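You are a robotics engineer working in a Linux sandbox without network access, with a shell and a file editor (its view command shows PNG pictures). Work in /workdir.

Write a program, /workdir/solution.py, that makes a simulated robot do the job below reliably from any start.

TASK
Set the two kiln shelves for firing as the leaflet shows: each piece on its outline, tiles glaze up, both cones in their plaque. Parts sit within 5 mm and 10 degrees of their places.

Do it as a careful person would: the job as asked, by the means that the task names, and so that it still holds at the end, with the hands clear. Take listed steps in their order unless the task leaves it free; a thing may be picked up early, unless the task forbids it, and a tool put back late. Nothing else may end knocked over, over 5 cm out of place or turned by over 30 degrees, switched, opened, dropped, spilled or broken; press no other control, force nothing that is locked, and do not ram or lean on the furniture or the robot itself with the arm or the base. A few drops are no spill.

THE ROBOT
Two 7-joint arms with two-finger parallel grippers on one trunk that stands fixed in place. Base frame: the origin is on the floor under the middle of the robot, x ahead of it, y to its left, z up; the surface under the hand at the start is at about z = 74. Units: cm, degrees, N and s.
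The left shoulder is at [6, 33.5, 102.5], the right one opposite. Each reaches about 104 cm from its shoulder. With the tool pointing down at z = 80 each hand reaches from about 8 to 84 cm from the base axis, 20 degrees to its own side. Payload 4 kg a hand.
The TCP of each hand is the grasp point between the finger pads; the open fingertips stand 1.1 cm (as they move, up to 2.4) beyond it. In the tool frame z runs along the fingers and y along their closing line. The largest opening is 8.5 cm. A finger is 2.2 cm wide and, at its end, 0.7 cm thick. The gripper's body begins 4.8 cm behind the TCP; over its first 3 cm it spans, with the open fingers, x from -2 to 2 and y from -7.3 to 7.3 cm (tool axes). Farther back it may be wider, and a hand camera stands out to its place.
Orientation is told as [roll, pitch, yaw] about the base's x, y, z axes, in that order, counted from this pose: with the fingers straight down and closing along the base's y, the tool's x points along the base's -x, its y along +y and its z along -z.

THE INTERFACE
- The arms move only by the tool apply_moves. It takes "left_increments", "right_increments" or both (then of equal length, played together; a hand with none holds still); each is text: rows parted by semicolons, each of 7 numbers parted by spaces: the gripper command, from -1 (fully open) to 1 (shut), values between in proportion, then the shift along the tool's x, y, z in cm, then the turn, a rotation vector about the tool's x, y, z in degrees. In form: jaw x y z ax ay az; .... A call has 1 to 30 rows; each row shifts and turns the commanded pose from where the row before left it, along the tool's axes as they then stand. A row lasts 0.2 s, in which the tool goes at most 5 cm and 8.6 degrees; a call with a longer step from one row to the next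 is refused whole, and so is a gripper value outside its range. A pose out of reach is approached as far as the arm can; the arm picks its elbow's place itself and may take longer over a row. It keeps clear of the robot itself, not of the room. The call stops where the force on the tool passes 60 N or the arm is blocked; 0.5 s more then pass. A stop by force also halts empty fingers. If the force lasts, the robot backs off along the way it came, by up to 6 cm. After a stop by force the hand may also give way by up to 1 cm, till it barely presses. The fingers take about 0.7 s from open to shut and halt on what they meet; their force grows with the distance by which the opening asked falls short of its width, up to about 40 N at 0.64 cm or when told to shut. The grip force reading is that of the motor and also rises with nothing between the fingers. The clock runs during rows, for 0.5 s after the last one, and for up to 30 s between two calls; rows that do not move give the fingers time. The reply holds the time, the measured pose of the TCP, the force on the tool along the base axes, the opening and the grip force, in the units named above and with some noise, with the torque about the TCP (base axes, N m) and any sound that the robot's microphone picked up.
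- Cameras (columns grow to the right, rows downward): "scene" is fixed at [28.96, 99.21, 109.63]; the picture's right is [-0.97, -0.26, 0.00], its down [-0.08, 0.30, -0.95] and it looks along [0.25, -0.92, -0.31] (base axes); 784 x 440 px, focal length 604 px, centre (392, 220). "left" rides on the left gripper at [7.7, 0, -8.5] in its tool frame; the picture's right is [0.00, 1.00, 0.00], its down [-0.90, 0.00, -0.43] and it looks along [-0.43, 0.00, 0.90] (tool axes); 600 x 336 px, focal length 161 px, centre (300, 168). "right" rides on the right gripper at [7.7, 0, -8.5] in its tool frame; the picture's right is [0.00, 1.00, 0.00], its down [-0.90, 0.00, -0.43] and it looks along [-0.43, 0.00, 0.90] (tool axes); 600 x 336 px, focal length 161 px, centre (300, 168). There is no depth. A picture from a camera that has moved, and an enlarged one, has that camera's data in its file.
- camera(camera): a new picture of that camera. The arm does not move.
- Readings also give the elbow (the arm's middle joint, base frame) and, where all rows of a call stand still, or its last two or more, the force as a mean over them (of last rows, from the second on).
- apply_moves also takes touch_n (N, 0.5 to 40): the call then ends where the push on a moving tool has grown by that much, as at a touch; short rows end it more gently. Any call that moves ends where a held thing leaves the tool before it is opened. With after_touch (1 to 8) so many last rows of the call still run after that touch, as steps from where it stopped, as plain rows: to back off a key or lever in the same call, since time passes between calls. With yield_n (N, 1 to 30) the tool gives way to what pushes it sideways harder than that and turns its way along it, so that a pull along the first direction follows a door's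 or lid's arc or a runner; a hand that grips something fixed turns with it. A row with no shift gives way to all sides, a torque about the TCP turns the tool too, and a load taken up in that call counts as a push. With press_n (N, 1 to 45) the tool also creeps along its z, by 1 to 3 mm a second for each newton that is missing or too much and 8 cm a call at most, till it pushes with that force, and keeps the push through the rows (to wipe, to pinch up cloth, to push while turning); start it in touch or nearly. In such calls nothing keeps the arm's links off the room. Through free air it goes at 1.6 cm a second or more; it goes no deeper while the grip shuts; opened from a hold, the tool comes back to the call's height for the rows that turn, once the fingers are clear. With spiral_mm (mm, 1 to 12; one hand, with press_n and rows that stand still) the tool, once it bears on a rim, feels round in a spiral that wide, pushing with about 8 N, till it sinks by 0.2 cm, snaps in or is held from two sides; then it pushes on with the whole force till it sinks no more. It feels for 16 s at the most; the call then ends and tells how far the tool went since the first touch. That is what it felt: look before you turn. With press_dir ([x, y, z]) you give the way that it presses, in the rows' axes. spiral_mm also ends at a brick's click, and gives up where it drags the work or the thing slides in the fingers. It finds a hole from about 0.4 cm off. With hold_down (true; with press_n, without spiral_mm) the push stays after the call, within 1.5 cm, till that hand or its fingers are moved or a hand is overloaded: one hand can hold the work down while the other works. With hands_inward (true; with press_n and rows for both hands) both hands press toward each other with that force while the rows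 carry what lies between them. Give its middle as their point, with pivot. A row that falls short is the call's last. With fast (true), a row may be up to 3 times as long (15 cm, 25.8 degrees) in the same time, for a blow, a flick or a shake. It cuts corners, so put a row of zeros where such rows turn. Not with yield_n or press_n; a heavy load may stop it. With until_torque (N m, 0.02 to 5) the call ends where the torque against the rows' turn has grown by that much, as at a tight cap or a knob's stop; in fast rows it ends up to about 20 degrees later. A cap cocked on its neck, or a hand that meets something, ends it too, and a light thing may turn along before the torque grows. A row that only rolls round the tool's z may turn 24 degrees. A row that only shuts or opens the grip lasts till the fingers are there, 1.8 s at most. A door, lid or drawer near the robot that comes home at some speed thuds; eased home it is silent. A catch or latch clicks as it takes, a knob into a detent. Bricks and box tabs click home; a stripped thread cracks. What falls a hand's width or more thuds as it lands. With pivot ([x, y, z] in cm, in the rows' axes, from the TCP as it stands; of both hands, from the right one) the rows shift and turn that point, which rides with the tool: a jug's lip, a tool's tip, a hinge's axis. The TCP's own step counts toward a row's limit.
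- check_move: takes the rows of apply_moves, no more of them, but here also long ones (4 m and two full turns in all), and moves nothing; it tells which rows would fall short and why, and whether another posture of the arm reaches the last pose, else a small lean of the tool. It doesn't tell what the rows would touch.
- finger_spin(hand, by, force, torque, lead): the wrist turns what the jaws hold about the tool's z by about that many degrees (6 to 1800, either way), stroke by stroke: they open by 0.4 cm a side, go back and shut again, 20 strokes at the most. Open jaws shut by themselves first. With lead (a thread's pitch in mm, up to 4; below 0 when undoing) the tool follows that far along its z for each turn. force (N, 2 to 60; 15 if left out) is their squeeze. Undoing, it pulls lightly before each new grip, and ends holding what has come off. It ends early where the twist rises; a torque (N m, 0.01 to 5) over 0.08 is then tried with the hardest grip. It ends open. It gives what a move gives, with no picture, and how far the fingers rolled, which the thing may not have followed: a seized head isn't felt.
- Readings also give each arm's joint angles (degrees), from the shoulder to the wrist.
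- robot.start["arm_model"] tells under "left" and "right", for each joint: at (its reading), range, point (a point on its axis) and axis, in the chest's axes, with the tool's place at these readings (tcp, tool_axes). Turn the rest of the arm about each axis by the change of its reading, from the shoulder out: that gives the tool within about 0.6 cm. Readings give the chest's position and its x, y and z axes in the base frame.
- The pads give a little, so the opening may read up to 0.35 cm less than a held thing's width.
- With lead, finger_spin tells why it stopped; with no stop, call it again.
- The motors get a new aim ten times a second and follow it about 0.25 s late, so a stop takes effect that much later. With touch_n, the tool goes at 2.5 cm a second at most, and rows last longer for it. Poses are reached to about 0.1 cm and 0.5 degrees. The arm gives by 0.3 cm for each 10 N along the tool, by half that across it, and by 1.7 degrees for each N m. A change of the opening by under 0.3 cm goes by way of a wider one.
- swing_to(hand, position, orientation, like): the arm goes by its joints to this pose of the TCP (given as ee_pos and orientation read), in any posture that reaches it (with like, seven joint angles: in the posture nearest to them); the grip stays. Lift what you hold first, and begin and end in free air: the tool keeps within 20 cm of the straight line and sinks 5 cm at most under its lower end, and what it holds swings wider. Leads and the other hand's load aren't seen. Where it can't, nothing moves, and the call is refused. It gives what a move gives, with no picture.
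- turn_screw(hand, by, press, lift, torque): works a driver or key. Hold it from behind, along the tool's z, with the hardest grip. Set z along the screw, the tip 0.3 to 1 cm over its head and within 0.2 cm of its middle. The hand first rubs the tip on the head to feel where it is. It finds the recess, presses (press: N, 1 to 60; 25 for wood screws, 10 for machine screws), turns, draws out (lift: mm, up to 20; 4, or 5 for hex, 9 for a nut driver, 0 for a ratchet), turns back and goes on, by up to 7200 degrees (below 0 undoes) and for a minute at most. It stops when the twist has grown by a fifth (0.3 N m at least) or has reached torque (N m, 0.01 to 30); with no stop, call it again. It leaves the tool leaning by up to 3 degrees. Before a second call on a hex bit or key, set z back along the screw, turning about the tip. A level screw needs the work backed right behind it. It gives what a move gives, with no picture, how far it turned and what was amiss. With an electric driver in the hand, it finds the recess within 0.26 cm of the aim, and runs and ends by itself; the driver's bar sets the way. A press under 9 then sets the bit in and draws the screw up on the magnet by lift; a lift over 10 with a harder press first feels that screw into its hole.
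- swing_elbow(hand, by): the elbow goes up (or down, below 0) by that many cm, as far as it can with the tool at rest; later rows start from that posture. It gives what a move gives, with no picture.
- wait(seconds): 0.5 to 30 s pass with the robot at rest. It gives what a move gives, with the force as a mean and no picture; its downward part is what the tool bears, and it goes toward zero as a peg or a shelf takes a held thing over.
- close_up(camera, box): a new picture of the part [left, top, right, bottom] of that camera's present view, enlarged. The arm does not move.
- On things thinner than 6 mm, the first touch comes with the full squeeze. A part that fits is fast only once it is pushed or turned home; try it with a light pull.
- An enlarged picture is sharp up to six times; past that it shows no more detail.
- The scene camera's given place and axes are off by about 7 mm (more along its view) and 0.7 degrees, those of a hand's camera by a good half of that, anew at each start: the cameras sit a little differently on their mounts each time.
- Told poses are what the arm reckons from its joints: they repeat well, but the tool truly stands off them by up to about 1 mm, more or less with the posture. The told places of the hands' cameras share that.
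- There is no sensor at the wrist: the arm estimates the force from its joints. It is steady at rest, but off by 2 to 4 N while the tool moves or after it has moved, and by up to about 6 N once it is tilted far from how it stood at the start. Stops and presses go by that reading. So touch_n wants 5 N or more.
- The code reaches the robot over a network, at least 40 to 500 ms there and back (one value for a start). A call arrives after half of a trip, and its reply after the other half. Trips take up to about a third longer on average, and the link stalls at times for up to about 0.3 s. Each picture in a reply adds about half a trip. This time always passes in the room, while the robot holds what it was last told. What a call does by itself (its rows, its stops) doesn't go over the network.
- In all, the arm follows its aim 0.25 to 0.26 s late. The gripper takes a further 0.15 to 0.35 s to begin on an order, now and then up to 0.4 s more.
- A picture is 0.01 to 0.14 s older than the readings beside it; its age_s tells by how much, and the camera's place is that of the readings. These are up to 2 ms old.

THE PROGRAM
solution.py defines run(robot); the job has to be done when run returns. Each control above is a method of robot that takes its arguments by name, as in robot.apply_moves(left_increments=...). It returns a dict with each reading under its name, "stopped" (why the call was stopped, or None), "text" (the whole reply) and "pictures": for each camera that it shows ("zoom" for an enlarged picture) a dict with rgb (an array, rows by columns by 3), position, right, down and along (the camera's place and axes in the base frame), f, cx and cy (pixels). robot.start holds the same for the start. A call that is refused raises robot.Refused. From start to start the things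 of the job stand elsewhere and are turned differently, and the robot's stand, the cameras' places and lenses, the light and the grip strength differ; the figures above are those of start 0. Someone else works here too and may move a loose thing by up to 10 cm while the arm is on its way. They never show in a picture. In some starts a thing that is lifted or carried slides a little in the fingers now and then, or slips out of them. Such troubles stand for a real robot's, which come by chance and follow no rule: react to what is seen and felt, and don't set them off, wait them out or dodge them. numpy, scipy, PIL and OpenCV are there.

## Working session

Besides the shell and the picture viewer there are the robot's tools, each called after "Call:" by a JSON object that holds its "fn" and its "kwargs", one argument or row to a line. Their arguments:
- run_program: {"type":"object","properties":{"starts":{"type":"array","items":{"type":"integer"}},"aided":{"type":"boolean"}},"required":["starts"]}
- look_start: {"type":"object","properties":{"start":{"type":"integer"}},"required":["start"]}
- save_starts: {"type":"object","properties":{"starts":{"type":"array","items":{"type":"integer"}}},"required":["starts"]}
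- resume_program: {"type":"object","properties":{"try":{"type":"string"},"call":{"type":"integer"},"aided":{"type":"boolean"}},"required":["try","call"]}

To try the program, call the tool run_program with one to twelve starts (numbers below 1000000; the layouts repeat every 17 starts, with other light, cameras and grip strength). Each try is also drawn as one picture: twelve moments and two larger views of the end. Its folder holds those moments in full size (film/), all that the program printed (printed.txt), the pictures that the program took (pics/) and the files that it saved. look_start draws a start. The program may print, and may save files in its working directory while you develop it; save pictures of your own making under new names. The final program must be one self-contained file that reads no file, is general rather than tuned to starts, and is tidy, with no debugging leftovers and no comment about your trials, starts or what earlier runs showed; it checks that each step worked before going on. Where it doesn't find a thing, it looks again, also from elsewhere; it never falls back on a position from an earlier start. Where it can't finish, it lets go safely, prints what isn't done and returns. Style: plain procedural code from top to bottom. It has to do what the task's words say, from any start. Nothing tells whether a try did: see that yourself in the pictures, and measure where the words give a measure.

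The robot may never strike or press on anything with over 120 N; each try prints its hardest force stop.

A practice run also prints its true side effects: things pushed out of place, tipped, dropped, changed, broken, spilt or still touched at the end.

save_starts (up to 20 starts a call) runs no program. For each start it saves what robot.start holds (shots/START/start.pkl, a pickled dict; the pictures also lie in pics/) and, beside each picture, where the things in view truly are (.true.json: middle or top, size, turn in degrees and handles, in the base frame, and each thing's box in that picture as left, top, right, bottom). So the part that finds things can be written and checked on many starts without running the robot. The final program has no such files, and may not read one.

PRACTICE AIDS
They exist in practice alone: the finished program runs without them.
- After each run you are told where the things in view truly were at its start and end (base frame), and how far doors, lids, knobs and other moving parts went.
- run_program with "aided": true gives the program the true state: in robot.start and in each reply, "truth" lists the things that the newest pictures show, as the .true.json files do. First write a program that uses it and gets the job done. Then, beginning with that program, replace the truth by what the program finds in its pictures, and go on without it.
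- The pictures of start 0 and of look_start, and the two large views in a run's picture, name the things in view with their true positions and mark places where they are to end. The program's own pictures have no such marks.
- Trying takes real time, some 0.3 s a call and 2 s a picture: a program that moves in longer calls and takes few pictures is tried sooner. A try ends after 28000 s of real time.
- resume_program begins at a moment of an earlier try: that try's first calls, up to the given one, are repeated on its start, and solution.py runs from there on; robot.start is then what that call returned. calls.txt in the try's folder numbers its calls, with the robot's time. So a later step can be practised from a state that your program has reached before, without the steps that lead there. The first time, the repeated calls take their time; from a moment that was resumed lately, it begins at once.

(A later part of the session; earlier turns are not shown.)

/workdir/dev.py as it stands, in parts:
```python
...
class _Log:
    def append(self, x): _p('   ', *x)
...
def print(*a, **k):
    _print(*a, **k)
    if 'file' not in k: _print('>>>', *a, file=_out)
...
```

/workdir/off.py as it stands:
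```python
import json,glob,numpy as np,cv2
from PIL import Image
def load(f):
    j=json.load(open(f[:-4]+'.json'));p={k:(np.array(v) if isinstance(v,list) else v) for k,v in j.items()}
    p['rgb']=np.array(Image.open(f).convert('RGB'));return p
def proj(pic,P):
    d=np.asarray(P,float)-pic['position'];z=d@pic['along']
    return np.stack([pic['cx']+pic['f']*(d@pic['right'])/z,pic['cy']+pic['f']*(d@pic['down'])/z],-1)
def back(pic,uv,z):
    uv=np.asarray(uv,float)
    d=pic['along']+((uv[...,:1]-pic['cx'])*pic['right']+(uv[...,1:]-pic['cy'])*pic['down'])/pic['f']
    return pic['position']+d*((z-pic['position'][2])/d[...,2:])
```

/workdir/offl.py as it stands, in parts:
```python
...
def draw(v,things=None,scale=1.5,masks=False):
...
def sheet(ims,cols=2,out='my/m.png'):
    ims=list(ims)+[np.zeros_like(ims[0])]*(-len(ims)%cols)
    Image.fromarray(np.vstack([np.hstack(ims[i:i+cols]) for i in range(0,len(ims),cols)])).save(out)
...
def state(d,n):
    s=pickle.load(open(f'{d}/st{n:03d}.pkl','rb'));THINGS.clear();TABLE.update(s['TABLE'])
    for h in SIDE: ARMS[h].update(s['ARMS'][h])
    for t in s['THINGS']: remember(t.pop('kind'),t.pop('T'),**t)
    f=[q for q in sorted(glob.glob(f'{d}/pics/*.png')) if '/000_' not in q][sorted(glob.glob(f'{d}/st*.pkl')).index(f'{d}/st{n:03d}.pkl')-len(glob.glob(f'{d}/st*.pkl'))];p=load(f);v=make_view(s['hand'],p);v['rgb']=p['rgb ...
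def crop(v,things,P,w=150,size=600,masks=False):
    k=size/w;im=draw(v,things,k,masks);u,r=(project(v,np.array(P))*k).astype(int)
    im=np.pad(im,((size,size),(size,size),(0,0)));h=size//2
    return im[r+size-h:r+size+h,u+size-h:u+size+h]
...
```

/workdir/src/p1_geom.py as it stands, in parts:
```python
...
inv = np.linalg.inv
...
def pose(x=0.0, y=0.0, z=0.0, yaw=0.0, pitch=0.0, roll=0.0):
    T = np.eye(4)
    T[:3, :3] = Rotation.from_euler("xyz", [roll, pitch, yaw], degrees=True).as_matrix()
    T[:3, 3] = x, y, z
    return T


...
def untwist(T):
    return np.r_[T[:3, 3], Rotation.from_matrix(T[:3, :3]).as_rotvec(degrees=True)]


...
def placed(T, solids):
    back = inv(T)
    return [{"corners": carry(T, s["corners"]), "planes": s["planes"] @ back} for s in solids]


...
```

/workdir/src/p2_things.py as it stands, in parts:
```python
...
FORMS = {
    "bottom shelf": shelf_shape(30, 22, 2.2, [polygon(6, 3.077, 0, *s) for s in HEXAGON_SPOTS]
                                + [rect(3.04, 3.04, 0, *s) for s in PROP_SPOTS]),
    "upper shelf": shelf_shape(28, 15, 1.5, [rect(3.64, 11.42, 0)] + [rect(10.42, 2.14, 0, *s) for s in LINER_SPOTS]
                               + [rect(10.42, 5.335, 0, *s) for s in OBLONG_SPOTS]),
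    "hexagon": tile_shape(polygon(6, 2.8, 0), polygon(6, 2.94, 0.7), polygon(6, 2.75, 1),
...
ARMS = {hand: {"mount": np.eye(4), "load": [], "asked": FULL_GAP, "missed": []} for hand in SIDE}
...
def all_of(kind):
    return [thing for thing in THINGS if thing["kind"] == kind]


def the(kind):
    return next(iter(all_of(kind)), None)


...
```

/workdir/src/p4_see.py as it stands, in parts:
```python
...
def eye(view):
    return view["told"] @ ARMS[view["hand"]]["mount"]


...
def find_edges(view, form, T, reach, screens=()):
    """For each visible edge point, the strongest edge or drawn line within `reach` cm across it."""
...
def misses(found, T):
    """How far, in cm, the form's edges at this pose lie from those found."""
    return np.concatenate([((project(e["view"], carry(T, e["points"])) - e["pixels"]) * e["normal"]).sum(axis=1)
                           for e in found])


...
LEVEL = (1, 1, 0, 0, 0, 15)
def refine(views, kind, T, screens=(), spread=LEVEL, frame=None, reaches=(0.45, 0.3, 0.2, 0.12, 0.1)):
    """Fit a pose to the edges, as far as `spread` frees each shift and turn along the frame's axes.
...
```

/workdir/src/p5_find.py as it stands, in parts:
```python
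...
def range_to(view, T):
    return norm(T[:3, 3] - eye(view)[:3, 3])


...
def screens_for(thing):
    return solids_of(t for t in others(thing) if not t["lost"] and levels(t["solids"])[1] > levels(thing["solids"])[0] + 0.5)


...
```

```bash
cd /workdir; cat > lg.sh <<'E'
#!/bin/bash
# compact log view: lg.sh folder [from] [to]
grep -vE '^    (prop|cone|hexagon|plaque|liner|oblong) \[' runs/$1/log.txt | sed -E 's/np\.float64//g; s/apply_moves +//; s/ j\[[^]]*\]//g' | awk -v a=${2:-0} -v b=${3:-99999} '/^[0-9]/{n=$1} n+0>=a && n+0<=b' | cut -c1-${4:-170}
E
chmod +x lg.sh; ./lg.sh 015_start0 | grep -vE '^[0-9]+ (camera|close_up)' | head -220
```

```text
  plan 0.03s plaque 1 ('left', [61.7, 50.4, 74.0], [0.4, -0.0, 2.7, 180.0, 12.0, 0.0], 1.4, [57.9, -14.5, 82.7], (9.3), [])
  plan 0.03s plaque 1 ('left', [61.7, 50.4, 74.0], [0.4, -0.0, 2.7, 180.0, 12.0, 0.0], 1.4, [57.9, -14.5, 82.7], (9.3), [])
1 393.4 right n19 [34.03, -58.04, 97.95] [0.0, -0.1, -179.9] gap 8.48 F[1.9, 1.1, -1.0]  
2 398.9 left n21 [61.38, 50.66, 83.3] [-0.2, 12.1, 151.5] gap 4.80 F[1.0, -0.3, 0.2]  
    measure plaque [61.67 50.64 73.96] [0.21 0.1  0.72]
    measure plaque [61.68 50.65 73.96] [0.01 0.13 0.97]
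  plan 0.03s plaque 1 ('left', [61.7, 50.7, 74.0], [0.4, -0.0, 2.7, 180.0, 12.0, 0.0], 1.4, [57.9, -14.5, 82.7], (6.4), [])
5 403.2 left n6 [61.36, 50.76, 76.74] [-0.2, 12.1, 151.5] gap 4.80 F[0.5, 0.0, 0.2]  
6 405.0 left n3 [61.36, 50.8, 76.78] [-0.2, 12.2, 151.5] gap 3.40 F[0.5, 0.4, 0.9]  
7 409.8 left n20 [57.82, -14.49, 87.42] [0.0, 11.9, -179.1] gap 3.40 F[0.9, 0.6, -0.4]  
    in hand plaque [-0.16 -0.13  0.04 -0.01  0.24  0.07] 0.91
    measure upper shelf [ 58.09 -14.54  81.24] [0.16 0.48 0.81]
10 412.2 left n6 [58.07, -14.65, 85.61] [0.0, 11.9, -179.6] gap 3.40 F[1.4, 0.6, 0.1]  
    lowered to [0.18 0.03 0.06]
11 413.8 left n3 [58.06, -14.66, 85.56] [0.0, 11.9, -179.6] gap 4.04 F[1.4, 0.9, 0.6]  
12 415.0 left n3 [58.06, -14.66, 92.07] [0.0, 11.6, -179.5] gap 4.04 F[0.9, 1.5, 1.1]  
    measure plaque [ 58.39 -14.66  82.74] [0.33 0.15 0.56]
    measure plaque [ 58.41 -14.67  82.74] [0.02 0.12 0.91]
    measure upper shelf [ 58.1  -14.48  81.24] [0.07 0.   0.91]
    seat plaque 0 [0.37 0.04]
  plan 0.03s plaque 1 ('right', [58.4, -14.7, 82.7], [-0.0, -0.0, 2.6, 180.0, -0.0, 0.0], 1.4, [58.1, -14.5, 82.7], (3.2), [])
  plan 0.02s plaque 1 ('right', [58.4, -14.7, 82.7], [-0.0, -0.0, 2.6, 180.0, -0.0, 0.0], 1.4, [58.1, -14.5, 82.7], (3.2), [])
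15 420.8 left n21 [33.98, 57.99, 98.06] [-0.2, -0.3, 179.8] gap 4.04 F[1.9, 0.4, -0.3]  
16 425.0 right n15 [58.46, -14.63, 91.73] [0.1, -0.2, -179.8] gap 4.80 F[1.1, -0.6, -0.2]  
    measure plaque [ 58.22 -14.71  82.74] [0.19 0.42 0.95]
  plan 0.04s plaque 1 ('right', [58.2, -14.7, 82.7], [-0.0, -0.0, 2.6, 180.0, -0.0, 0.0], 1.4, [58.1, -14.5, 82.7], (0.3), [])
19 429.5 right n6 [58.22, -14.72, 85.26] [0.1, -0.2, -179.3] gap 4.80 F[1.8, 1.2, 1.3]  
20 431.5 right n3 [58.23, -14.72, 85.28] [0.1, -0.2, -179.3] gap 3.40 F[1.1, 1.2, 1.0]  
21 433.1 right n5 [58.09, -14.47, 87.29] [0.0, 0.1, -179.3] gap 3.40 F[2.7, -1.5, -1.5]  
    in hand plaque [ 0.08  0.04 -0.04  0.   -0.04 -0.12] 0.96
    measure upper shelf [ 57.99 -14.53  81.24] [0.12 0.45 0.97]
24 435.5 right n6 [57.95, -14.51, 85.3] [0.0, 0.0, -179.3] gap 3.40 F[1.4, 1.0, 1.7]  
    lowered to [ 0.04 -0.02  0.04]
25 437.1 right n3 [57.94, -14.51, 85.27] [0.0, 0.0, -179.3] gap 4.04 F[1.1, -0.1, 0.0]  
26 438.3 right n3 [57.92, -14.52, 91.79] [0.0, 0.1, -179.3] gap 4.04 F[1.7, 1.3, -0.3]  
    measure plaque [ 57.94 -14.42  82.74] [0.11 0.5  0.54]
    measure plaque [ 57.95 -14.49  82.74] [0.07 0.52 0.91]
    measure upper shelf [ 57.96 -14.51  81.24] [0.03 0.02 0.99]
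    seat plaque 0 [0.02 0.04]
THINGS bottom shelf [ 57.9 -14.5  74. ] 90; upper shelf [ 58.  -14.5  81.2] 90 s0; leaflet [80.   2.5 74. ] 0; stand [49.9 23.  73.9] 112; cone [44.4 43.2 74. ] -52; cone
  plan 0.05s liner 2 ('left', [69.5, 30.8, 74.0], [-0.0, -0.0, 2.7, 180.0, -0.0, 0.0], 1.4, [53.7, -6.3, 82.7], (5.2), [])
  plan 0.05s oblong 2 ('left', [71.3, 19.0, 74.0], [0.3, -0.0, 2.5, 180.0, 12.0, 0.0], 1.4, [61.4, -6.2, 82.7], (6.6), [])
  plan 0.04s liner 2 ('left', [69.5, 30.8, 74.0], [-0.0, -0.0, 2.7, 180.0, -0.0, 0.0], 1.4, [53.7, -6.3, 82.7], (5.2), [])
29 443.0 right n16 [33.93, -57.98, 97.81] [-0.1, 0.1, -179.7] gap 4.04 F[1.5, 0.1, -0.9]  
30 447.1 left n15 [69.51, 30.85, 83.14] [0.1, -0.2, 165.5] gap 3.35 F[0.5, 0.0, -0.4]  
    measure cone [73.23 36.52 73.96] [0.23 1.   0.87]
    measure oblong [75.22 46.3  73.96] [0.2  0.19 0.82]
    measure liner [80.7  36.8  73.96] [0.17 0.01 0.62]
    measure liner [69.32 30.83 73.96] [0.15 0.13 0.94]
    measure liner [69.34 30.83 73.96] [0.02 0.02 0.94]
  plan 0.04s liner 1 ('left', [69.3, 30.8, 74.0], [-0.0, -0.0, 2.7, 180.0, -0.0, 0.0], 1.4, [53.7, -6.3, 82.7], (2.3), [])
33 451.6 left n6 [69.4, 30.88, 76.58] [0.1, -0.2, 165.4] gap 3.35 F[0.9, 0.6, -0.3]  
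34 453.4 left n3 [69.41, 30.88, 76.63] [0.0, -0.2, 164.9] gap 1.88 F[1.2, 0.9, -0.5]  
35 457.2 left n16 [53.6, -6.3, 87.32] [-0.2, -0.2, 90.8] gap 1.88 F[1.0, 0.4, -0.4]  
    in hand liner [ 0.01 -0.12  0.   -0.01 -0.02  0.34] 0.9
    measure upper shelf [ 57.91 -14.51  81.24] [0.05 0.65 0.75]
38 459.6 left n6 [53.59, -6.18, 85.44] [-0.2, -0.2, 90.3] gap 1.88 F[1.5, 1.4, 0.4]  
    lowered to [0.01 0.06 0.05]
39 461.2 left n3 [53.59, -6.19, 85.44] [-0.2, -0.2, 90.3] gap 2.48 F[1.6, 0.6, -0.4]  
40 462.4 left n3 [53.59, -6.19, 91.95] [-0.3, 0.2, 90.4] gap 2.48 F[0.3, 1.2, -0.6]  
    measure liner [53.64 -6.07 82.74] [0.19 0.28 0.86]
    measure liner [53.69 -6.19 82.74] [0.14 0.64 0.99]
    measure upper shelf [ 58.01 -14.56  81.24] [0.11 0.16 0.84]
    seat liner 0 [0.14 0.52]
  plan 0.03s liner 1 None
  plan 0.04s oblong 2 ('left', [71.3, 19.0, 74.0], [0.3, -0.0, 2.5, 180.0, 12.0, 0.0], 1.4, [61.6, -6.3, 82.7], (6.2), [])
  plan 0.04s oblong 2 ('left', [71.3, 19.0, 74.0], [0.3, -0.0, 2.5, 180.0, 12.0, 0.0], 1.4, [61.6, -6.3, 82.7], (6.2), [])
43 466.6 left n12 [70.98, 19.23, 82.77] [0.3, 12.1, 131.5] gap 6.48 F[1.2, 0.3, -0.2]  
    measure oblong [71.21 18.99 73.96] [0.05 0.05 1.  ]
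  plan 0.04s oblong 1 ('left', [71.2, 19.0, 74.0], [0.3, -0.0, 2.5, 180.0, 12.0, 0.0], 1.4, [61.6, -6.3, 82.7], (3.6), [])
46 471.0 left n6 [71.0, 19.23, 76.36] [0.3, 12.1, 131.5] gap 6.48 F[0.8, 1.0, -0.3]  
47 472.8 left n3 [70.99, 19.21, 76.38] [0.1, 11.7, 131.5] gap 5.12 F[0.4, 0.8, 0.4]  
48 475.8 left n12 [61.55, -6.01, 87.11] [0.1, 11.9, 90.4] gap 5.12 F[0.7, 0.7, -1.5]  
    in hand oblong [-0.09 -0.13 -0.01  0.01  0.11 -0.09] 0.97
    measure upper shelf [ 58.11 -14.48  81.24] [0.13 0.22 0.72]
51 478.1 left n6 [61.59, -6.0, 85.2] [0.0, 11.9, 89.9] gap 5.12 F[0.8, 0.8, -0.8]  
    lowered to [ 0.03 -0.02 -0.05]
52 479.8 left n3 [61.59, -6.01, 85.2] [0.0, 11.9, 89.9] gap 5.72 F[0.8, 1.2, -0.1]  
53 481.0 left n3 [61.62, -5.97, 91.81] [0.0, 11.9, 89.9] gap 5.72 F[0.6, 1.0, 0.2]  
    measure oblong [61.67 -6.24 82.74] [0.05 0.06 0.81]
    measure oblong [61.67 -6.3  82.74] [0.06 0.02 0.97]
    measure upper shelf [ 58.08 -14.48  81.24] [0.03 0.13 0.91]
    seat oblong 0 [0.11 0.17]
  plan 0.05s liner 1 None
  plan 0.03s oblong 1 ('left', [75.2, 46.3, 74.0], [-0.6, 0.0, 2.6, 0.0, 22.0, 0.0], 1.4, [54.5, -22.8, 82.7], (15.0), [])
  plan 0.03s oblong 1 ('left', [75.2, 46.3, 74.0], [-0.6, 0.0, 2.6, 0.0, 22.0, 0.0], 1.4, [54.5, -22.8, 82.7], (15.0), [])
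56 swing_elbow  483.0  
57 490.4 left n30 [75.09, 45.81, 82.98] [0.0, 22.0, -85.5] gap 6.52 F[1.6, 0.8, -0.3]  
    measure oblong [75.06 46.44 73.96] [0.22 0.26 1.  ]
    measure oblong [75.07 46.45 73.96] [0.02 0.12 1.  ]
  plan 0.04s oblong 1 ('left', [75.1, 46.5, 74.0], [-0.6, 0.0, 2.6, 0.0, 22.0, 0.0], 1.4, [54.5, -22.8, 82.7], (11.8), [])
60 494.7 left n6 [75.01, 45.93, 76.57] [0.0, 22.0, -85.6] gap 6.52 F[0.8, -0.4, -0.1]  
61 496.5 left n3 [75.04, 45.94, 76.61] [0.0, 22.0, -85.6] gap 5.08 F[1.3, 0.2, 1.3]  
62 503.9 left n30 [54.56, -22.26, 87.36] [0.1, 22.1, 90.3] gap 5.08 F[0.2, 0.6, 0.0]  
63 504.6 left n1 [54.57, -22.25, 87.37] [0.1, 22.0, 90.3] gap 5.08 F[0.1, 0.5, -0.6]  
    in hand oblong [ 0.07 -0.05  0.01  0.03  0.   -1.01] 0.85
    measure upper shelf [ 58.07 -14.56  81.24] [0.08 0.14 0.87]
66 507.2 left n6 [54.55, -22.23, 85.4] [-0.3, 21.9, 89.4] gap 5.08 F[0.0, 0.5, 1.8]  
    lowered to [ 0.08 -0.01  0.1 ]
67 508.6 left n3 [54.53, -22.24, 85.32] [-0.3, 21.9, 89.4] gap 5.72 F[0.2, 0.4, 0.5]  
68 509.8 left n3 [54.47, -22.19, 91.83] [-0.3, 21.9, 89.4] gap 5.72 F[0.9, 0.3, -0.3]  
    measure oblong [ 54.62 -22.8   82.74] [0.11 1.12 0.99]
    measure oblong [ 54.65 -22.84  82.74] [0.05 0.24 1.  ]
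    measure upper shelf [ 58.17 -14.62  81.24] [0.12 0.15 0.81]
    seat oblong 1 [0.07 0.73]
  plan 0.04s liner 1 None
  plan 0.03s liner 1 None
  plan 0.39s liner 1 None
  rake plan 0.22s ('left', [82.9, 36.7, 76.7, -2.0, 18.0, 0.0], [-13.0, 0.4, 0.0], (39.6), ['cone'])
  plan 0.31s cone 1 ('left', [73.2, 36.5, 74.0], [0.0, 0.0, 3.5, 0.0, -0.0, 0.0], 1.4, [34.0, 3.0, 74.0], (6.9), [])
71 517.8 left n24 [73.26, 36.53, 83.88] [0.3, 0.0, -134.4] gap 3.60 F[0.7, 0.1, -1.0]  
    cone turns [(1.0), (0.25), (0.78), (0.36)]
    measure cone [73.15 36.62 73.96] [0.   0.03 1.  ]
  plan 0.23s cone 1 ('left', [73.2, 36.6, 74.0], [0.0, 0.0, 3.5, 0.0, -0.0, 0.0], 1.4, [34.0, 3.0, 74.0], (3.8), [])
74 522.4 left n6 [73.21, 36.61, 77.32] [-0.1, 0.2, -135.8] gap 3.60 F[1.2, -0.2, 0.4]  
75 524.2 left n3 [73.2, 36.61, 77.44] [-0.1, 0.3, -135.8] gap 2.20 F[1.2, 1.0, 0.8]  
76 528.8 left n19 [33.96, 3.06, 79.09] [0.1, 0.0, 119.9] gap 2.20 F[0.8, 1.0, 0.1]  
    in hand cone [-0.11 -0.13  0.02  0.01 -0.2   0.48] 0.95
78 530.9 left n6 [33.98, 2.81, 77.48] [0.2, 0.5, 120.4] gap 2.20 F[1.3, 0.5, 2.0]  
    lowered to [ 0.04 -0.04  0.03]
79 532.5 left n3 [33.98, 2.81, 77.48] [0.2, 0.5, 120.4] gap 2.76 F[0.9, 0.7, 1.1]  
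80 533.7 left n3 [33.92, 2.87, 84.01] [-0.1, 0.4, 120.4] gap 2.76 F[0.6, -1.2, 0.3]  
    measure cone [34.02  2.77 73.96] [0.23 0.62 0.95]
    cone turns [(0.99), (0.35), (0.81), (0.36)]
    measure cone [34.02  2.81 73.96] [0.   0.01 0.99]
  plan 0.03s liner 1 None
  plan 0.03s liner 1 None
  plan 0.43s liner 1 None
  rake plan 0.17s ('left', [82.9, 36.7, 76.7, -2.0, 18.0, 0.0], [-9.0, 0.3, 0.0], (6.2), [])
83 539.5 left n16 [75.79, 36.49, 85.59] [0.0, 12.0, -177.6] gap 8.53 F[0.1, 0.3, -0.3]  
    measure liner [80.68 36.87 73.96] [0.07 0.01 1.  ]
  rake plan 0.19s ('left', [82.9, 36.8, 76.7, -2.0, 18.0, 0.0], [-9.0, 0.3, 0.0], (6.2), [])
86 542.5 left n6 [82.97, 36.77, 83.18] [-0.1, 18.0, 178.0] gap 4.04 F[-0.3, -0.1, -0.7]  
87 545.9 left n3 [82.86, 36.75, 76.67] [-0.1, 18.0, 178.0] gap 4.04 F[0.4, 0.7, -0.3]  
88 550.1 left n2 [73.85, 37.04, 76.73] [-0.1, 18.0, 178.0] gap 4.04 F[0.9, -0.6, -0.9]  
89 550.9 left n1 [74.58, 37.06, 76.7] [-0.1, 18.0, 178.0] gap 4.04 F[0.7, -0.1, -0.1]  
90 552.1 left n3 [74.61, 37.09, 83.27] [-0.1, 18.0, 178.0] gap 4.04 F[1.1, -1.0, 0.2]  
91 554.0 left n6 [67.44, 36.73, 85.58] [-0.1, 11.8, -177.0] gap 8.53 F[0.3, 0.9, -0.2]  
    measure liner [72.32 37.11 73.96] [0.03 0.31 1.  ]
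  plan 0.03s liner 1 ('left', [72.3, 37.1, 74.0], [-1.0, 0.0, 2.9, 0.0, 32.0, 0.0], 1.4, [62.4, -22.9, 82.7], (14.4), [])
  plan 0.03s liner 1 ('left', [72.3, 37.1, 74.0], [-1.0, 0.0, 2.9, 0.0, 32.0, 0.0], 1.4, [62.4, -22.9, 82.7], (14.4), [])
94 559.3 left n16 [72.27, 36.17, 83.29] [0.1, 32.0, -92.2] gap 3.32 F[1.2, 0.3, 0.0]  
    measure liner [72.3  37.13 73.96] [0.03 0.   1.  ]
  plan 0.04s liner 1 ('left', [72.3, 37.1, 74.0], [-1.0, 0.0, 2.9, 0.0, 32.0, 0.0], 1.4, [62.4, -22.9, 82.7], (12.3), [])
97 563.6 left n6 [72.23, 36.13, 76.82] [0.1, 31.9, -92.3] gap 3.32 F[1.1, 0.2, -1.0]  
98 565.2 left n3 [72.24, 36.13, 76.84] [0.1, 31.9, -92.2] gap 1.88 F[0.9, 0.3, -0.5]  
99 572.2 left n30 [62.54, -21.87, 87.56] [0.0, 32.0, 90.2] gap 1.88 F[1.5, 0.4, -0.9]  
    in hand liner [ 0.07 -0.11 -0.    0.01  0.    0.11] 0.87
    measure upper shelf [ 58.33 -14.47  81.24] [0.21 0.12 0.77]
102 574.6 left n6 [62.43, -21.66, 85.57] [-0.1, 31.9, 90.1] gap 1.88 F[0.1, 0.3, 1.5]  
    lowered to [0.01 0.06 0.  ]
103 576.4 left n3 [62.42, -21.66, 85.57] [-0.1, 31.9, 90.1] gap 2.48 F[0.2, 0.6, -0.3]  
104 577.7 left n3 [62.43, -21.67, 92.08] [-0.1, 31.9, 90.1] gap 2.48 F[-0.2, 0.1, 0.4]  
    measure liner [ 62.46 -22.7   82.74] [0.08 0.17 0.99]
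    measure liner [ 62.46 -22.74  82.74] [0.04 0.08 0.5 ]
107 swing_elbow  579.9  
108 584.7 left n20 [46.07, 5.03, 95.28] [0.0, -0.1, -155.9] gap 8.53 F[0.6, 0.8, 0.9]  
    shelf share upper shelf 0.4
110 589.0 left n16 [34.07, 58.01, 98.0] [-0.1, -0.1, -179.9] gap 8.53 F[0.7, -0.2, -0.8]  
111 592.6 right n15 [54.18, -16.01, 106.06] [-0.2, 12.2, -160.2] gap 8.53 F[0.3, 0.3, -0.4]  
113 596.3 right n13 [57.51, -19.09, 101.98] [0.0, 12.2, -100.1] gap 8.53 F[0.7, -0.9, -0.8]  
115 601.4 right n20 [54.87, -11.49, 102.03] [-0.2, 12.2, 140.0] gap 8.53 F[2.0, -0.7, 0.2]  
THINGS bottom shelf [ 57.9 -14.5  74. ] 90; upper shelf [ 58.3 -14.5  81.2] 90 LOST s0; leaflet [80.   2.5 74. ] 0; stand [49.9 23.  73.9] 112; cone [44.4 43.2 74. ] -52;
>>> False
117 605.6 right n15 [34.01, -58.04, 97.94] [-0.1, 0.3, -180.0] gap 8.53 F[2.5, 0.7, -0.7]  
THINGS bottom shelf [ 57.9 -14.5  74. ] 90; upper shelf [ 58.3 -14.5  81.2] 90 LOST s0; leaflet [80.   2.5 74. ] 0; stand [49.9 23.  73.9] 112; cone [44.4 43.2 74. ] -52;
real 226.46781301498413 cpu 13.88516281
```

```bash
cd /workdir; cat > t8.py <<'E'
from offl import *
d='runs/015_start0'
ims=[]
for n in (101,105,106,109,112,114):
    v=state(d,n);u=the('upper shelf')
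    ims.append(draw(v,[u]+all_of('liner'),1.5))
    scr=screens_for(u)+placed(ARMS[v['hand']]['at'],ARMS[v['hand']]['load'])
    for sp in (LEVEL,(1,1,.2,0,0,15),(1,1,.2,.4,.4,15)):
        T,s=refine([v],'upper shelf',u['T'],scr,spread=sp);print(n,untwist(pose(58,-14.5,81.24,91)@np.eye(4)@inv(pose(58,-14.5,81.24,91))) [:0],(T[:3,3]-[58,-14.5,81.24]).round(2),untwist(T@inv(pose(yaw=91)))[3:].round(2),round(s,2),end=' | ')
    print()
sheet(ims,2)
E
python3 t8.py
```

```text
101 [] [ 0.33  0.03 -0.  ] [ 0.    0.   -0.95] 0.77 | 101 [] [ 0.19 -0.02 -0.18] [ 0.   0.  -0.7] 0.92 | 101 [] [ 0.19 -0.02 -0.16] [ 0.09 -0.11 -0.69] 0.92 | 
105 [] [ 0.24 -0.01 -0.  ] [ 0.    0.   -0.81] 0.82 | 105 [] [ 0.2  -0.03 -0.14] [ 0.    0.   -0.65] 0.87 | 105 [] [ 0.2  -0.04 -0.12] [ 0.05 -0.04 -0.68] 0.85 | 
106 [] [ 0.3   0.01 -0.  ] [ 0.    0.   -0.89] 0.85 | 106 [] [ 0.26 -0.02 -0.13] [ 0.    0.   -0.89] 1.0 | 106 [] [ 0.27 -0.02 -0.12] [ 0.11  0.06 -0.92] 1.0 | 
109 [] [ 0.25  0.02 -0.  ] [ 0.    0.   -0.49] 0.4 | 109 [] [ 0.26  0.   -0.03] [ 0.    0.   -0.46] 0.4 | 109 [] [0.15 0.22 0.28] [ 0.72 -0.01 -0.31] 0.41 | 
112 [] [-0.03  0.   -0.  ] [ 0.    0.   -0.19] 0.83 | 112 [] [-0.03 -0.01  0.07] [ 0.   0.  -0.2] 0.81 | 112 [] [-0.03 -0.    0.07] [-0.12 -0.09 -0.2 ] 0.81 | 
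114 [] [-0.02 -0.01 -0.  ] [ 0.    0.   -0.22] 0.84 | 114 [] [-0.02 -0.01  0.01] [ 0.    0.   -0.23] 0.83 | 114 [] [-0.02 -0.01  0.01] [ 0.04 -0.06 -0.23] 0.82 | 
```

View /workdir/my/m.png

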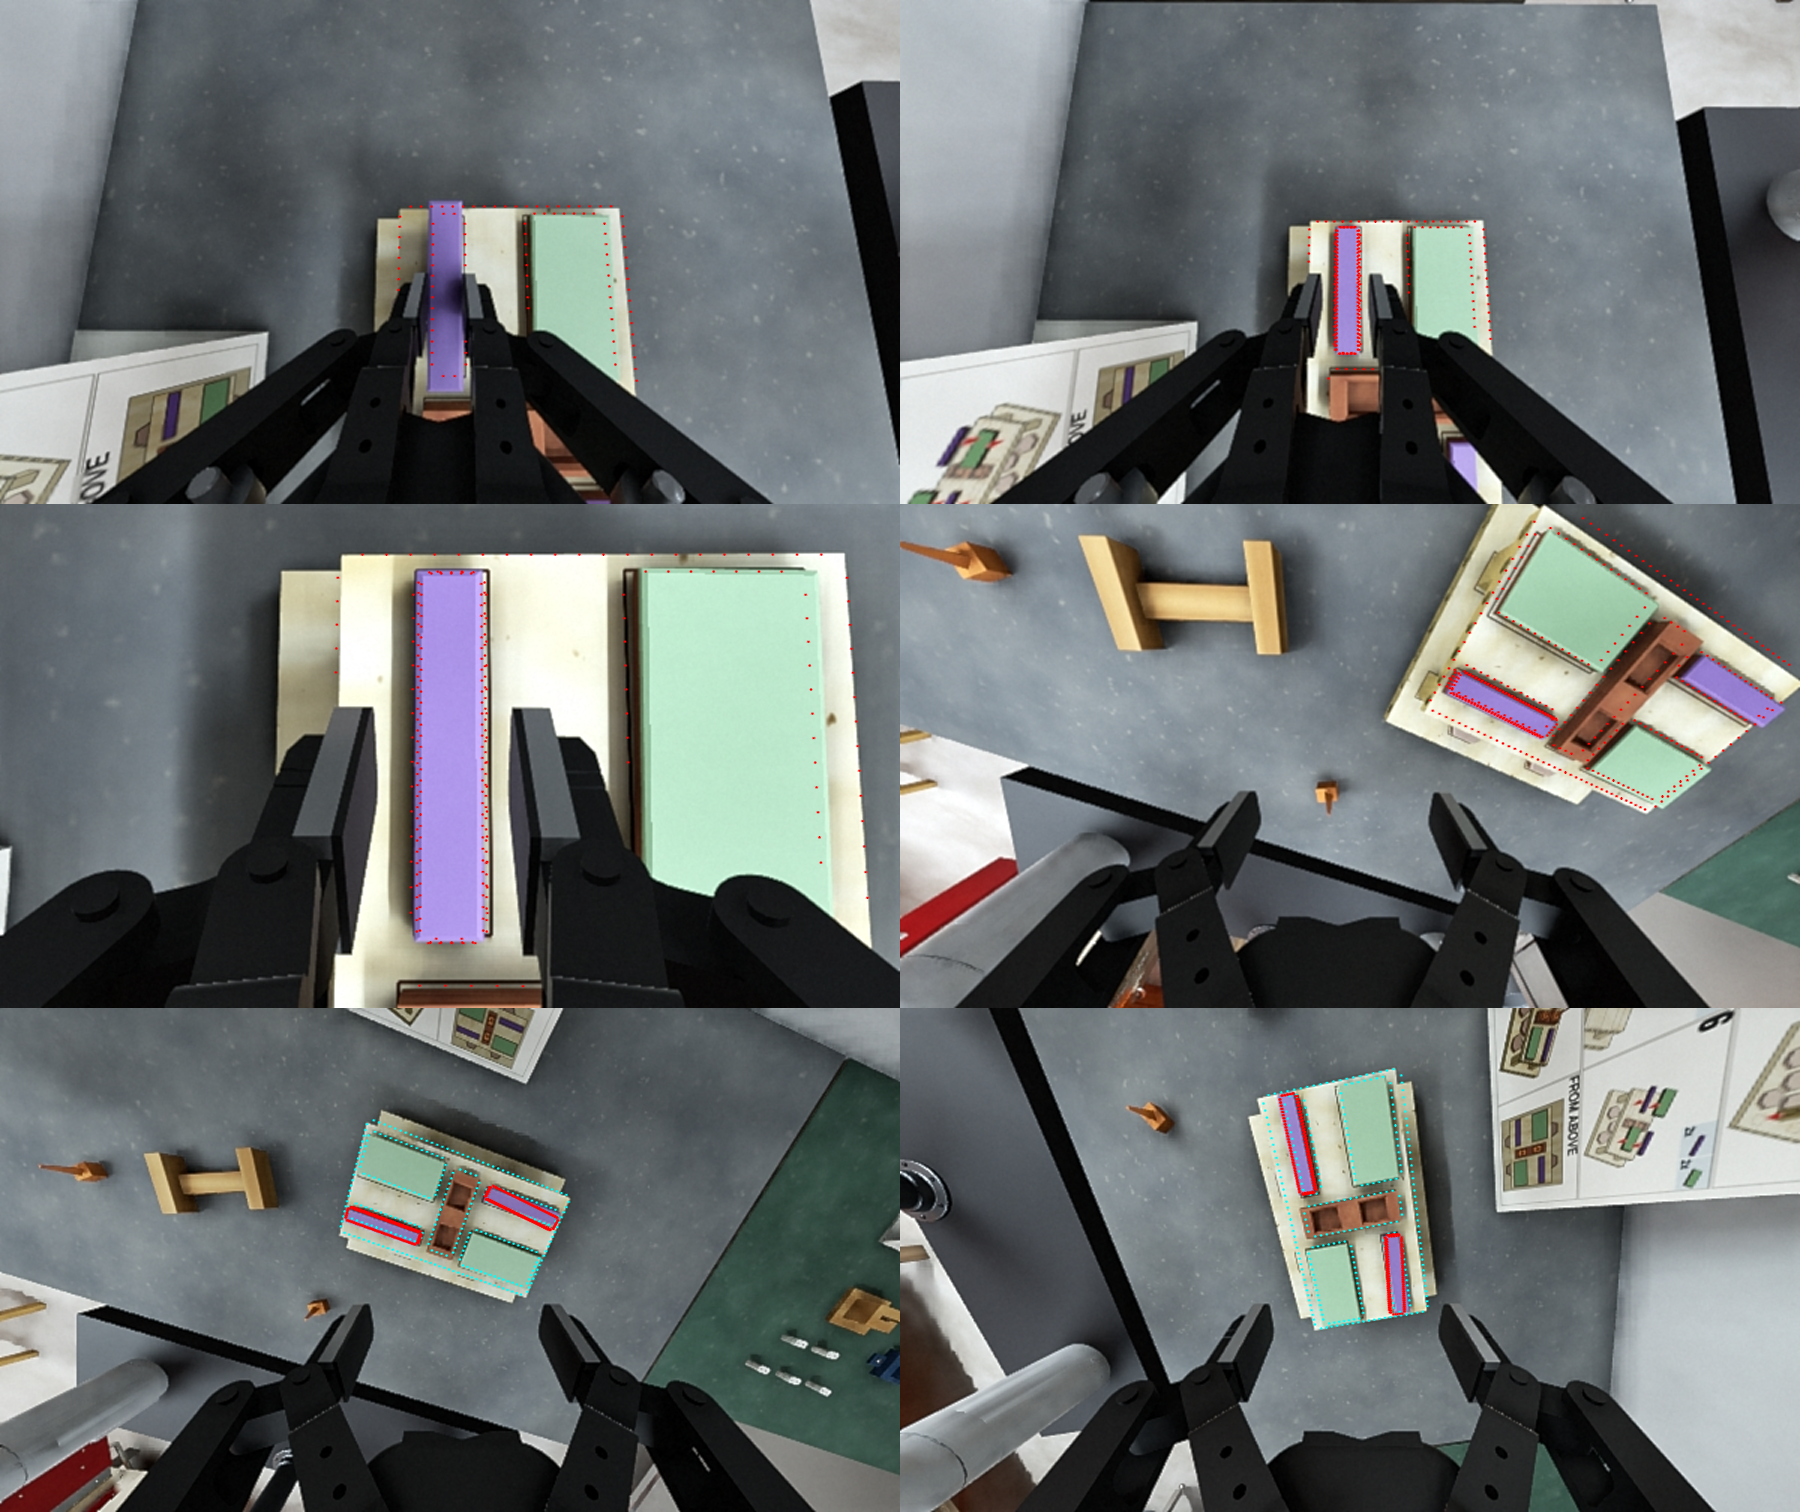

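```bash
cd /workdir; cat > t8.py <<'E'
from offl import *
d='runs/015_start0'
v=state(d,106);t=min(all_of('liner'),key=lambda t:range_to(v,t['T']))
for sp in (LEVEL,(1,1,.2,0,0,15)):
    T,s=refine([v],'liner',t['T'],screens_for(t),spread=sp);print(T[:3,3],s)
    e=find_edges(v,FORMS['liner'],T,.1,screens_for(t));r=misses([e],T)
    key=np.c_[np.round(e['points'][:,2],2),np.sign(e['points'][:,1])*(abs(e['points'][:,0])<4.9),np.sign(e['points'][:,0])*(abs(e['points'][:,0])>4.9)]
    for k in np.unique(key,axis=0):
        m=(key==k).all(1);print(k,m.sum(),np.median(r[m]).round(3),r[m].std().round(3),e['weight'][m].mean().round(2))
sheet([crop(v,[],T[:3,3]+[0,-3,1],120,700),crop(v,[{'kind':'liner','T':T}],T[:3,3]+[0,-3,1],120,700)])
E
python3 t8.py
```

```text
[ 62.46084676 -22.73868064  82.73511555] 0.5
[ 0.75 -1.    0.  ] 33 0.062 0.008 1.0
[ 0.75  0.   -1.  ] 5 -0.0 0.0 1.0
[ 0.75 -0.    1.  ] 5 -0.005 0.032 1.0
[0.75 1.   0.  ] 33 0.061 0.011 1.0
[ 62.45693875 -22.78584598  82.93387416] 0.881578947368421
[ 0.75 -1.    0.  ] 33 0.051 0.008 1.0
[ 0.75  0.   -1.  ] 5 -0.007 0.001 1.0
[ 0.75 -0.    1.  ] 5 -0.006 0.006 1.0
[0.75 1.   0.  ] 33 0.054 0.011 1.0
```

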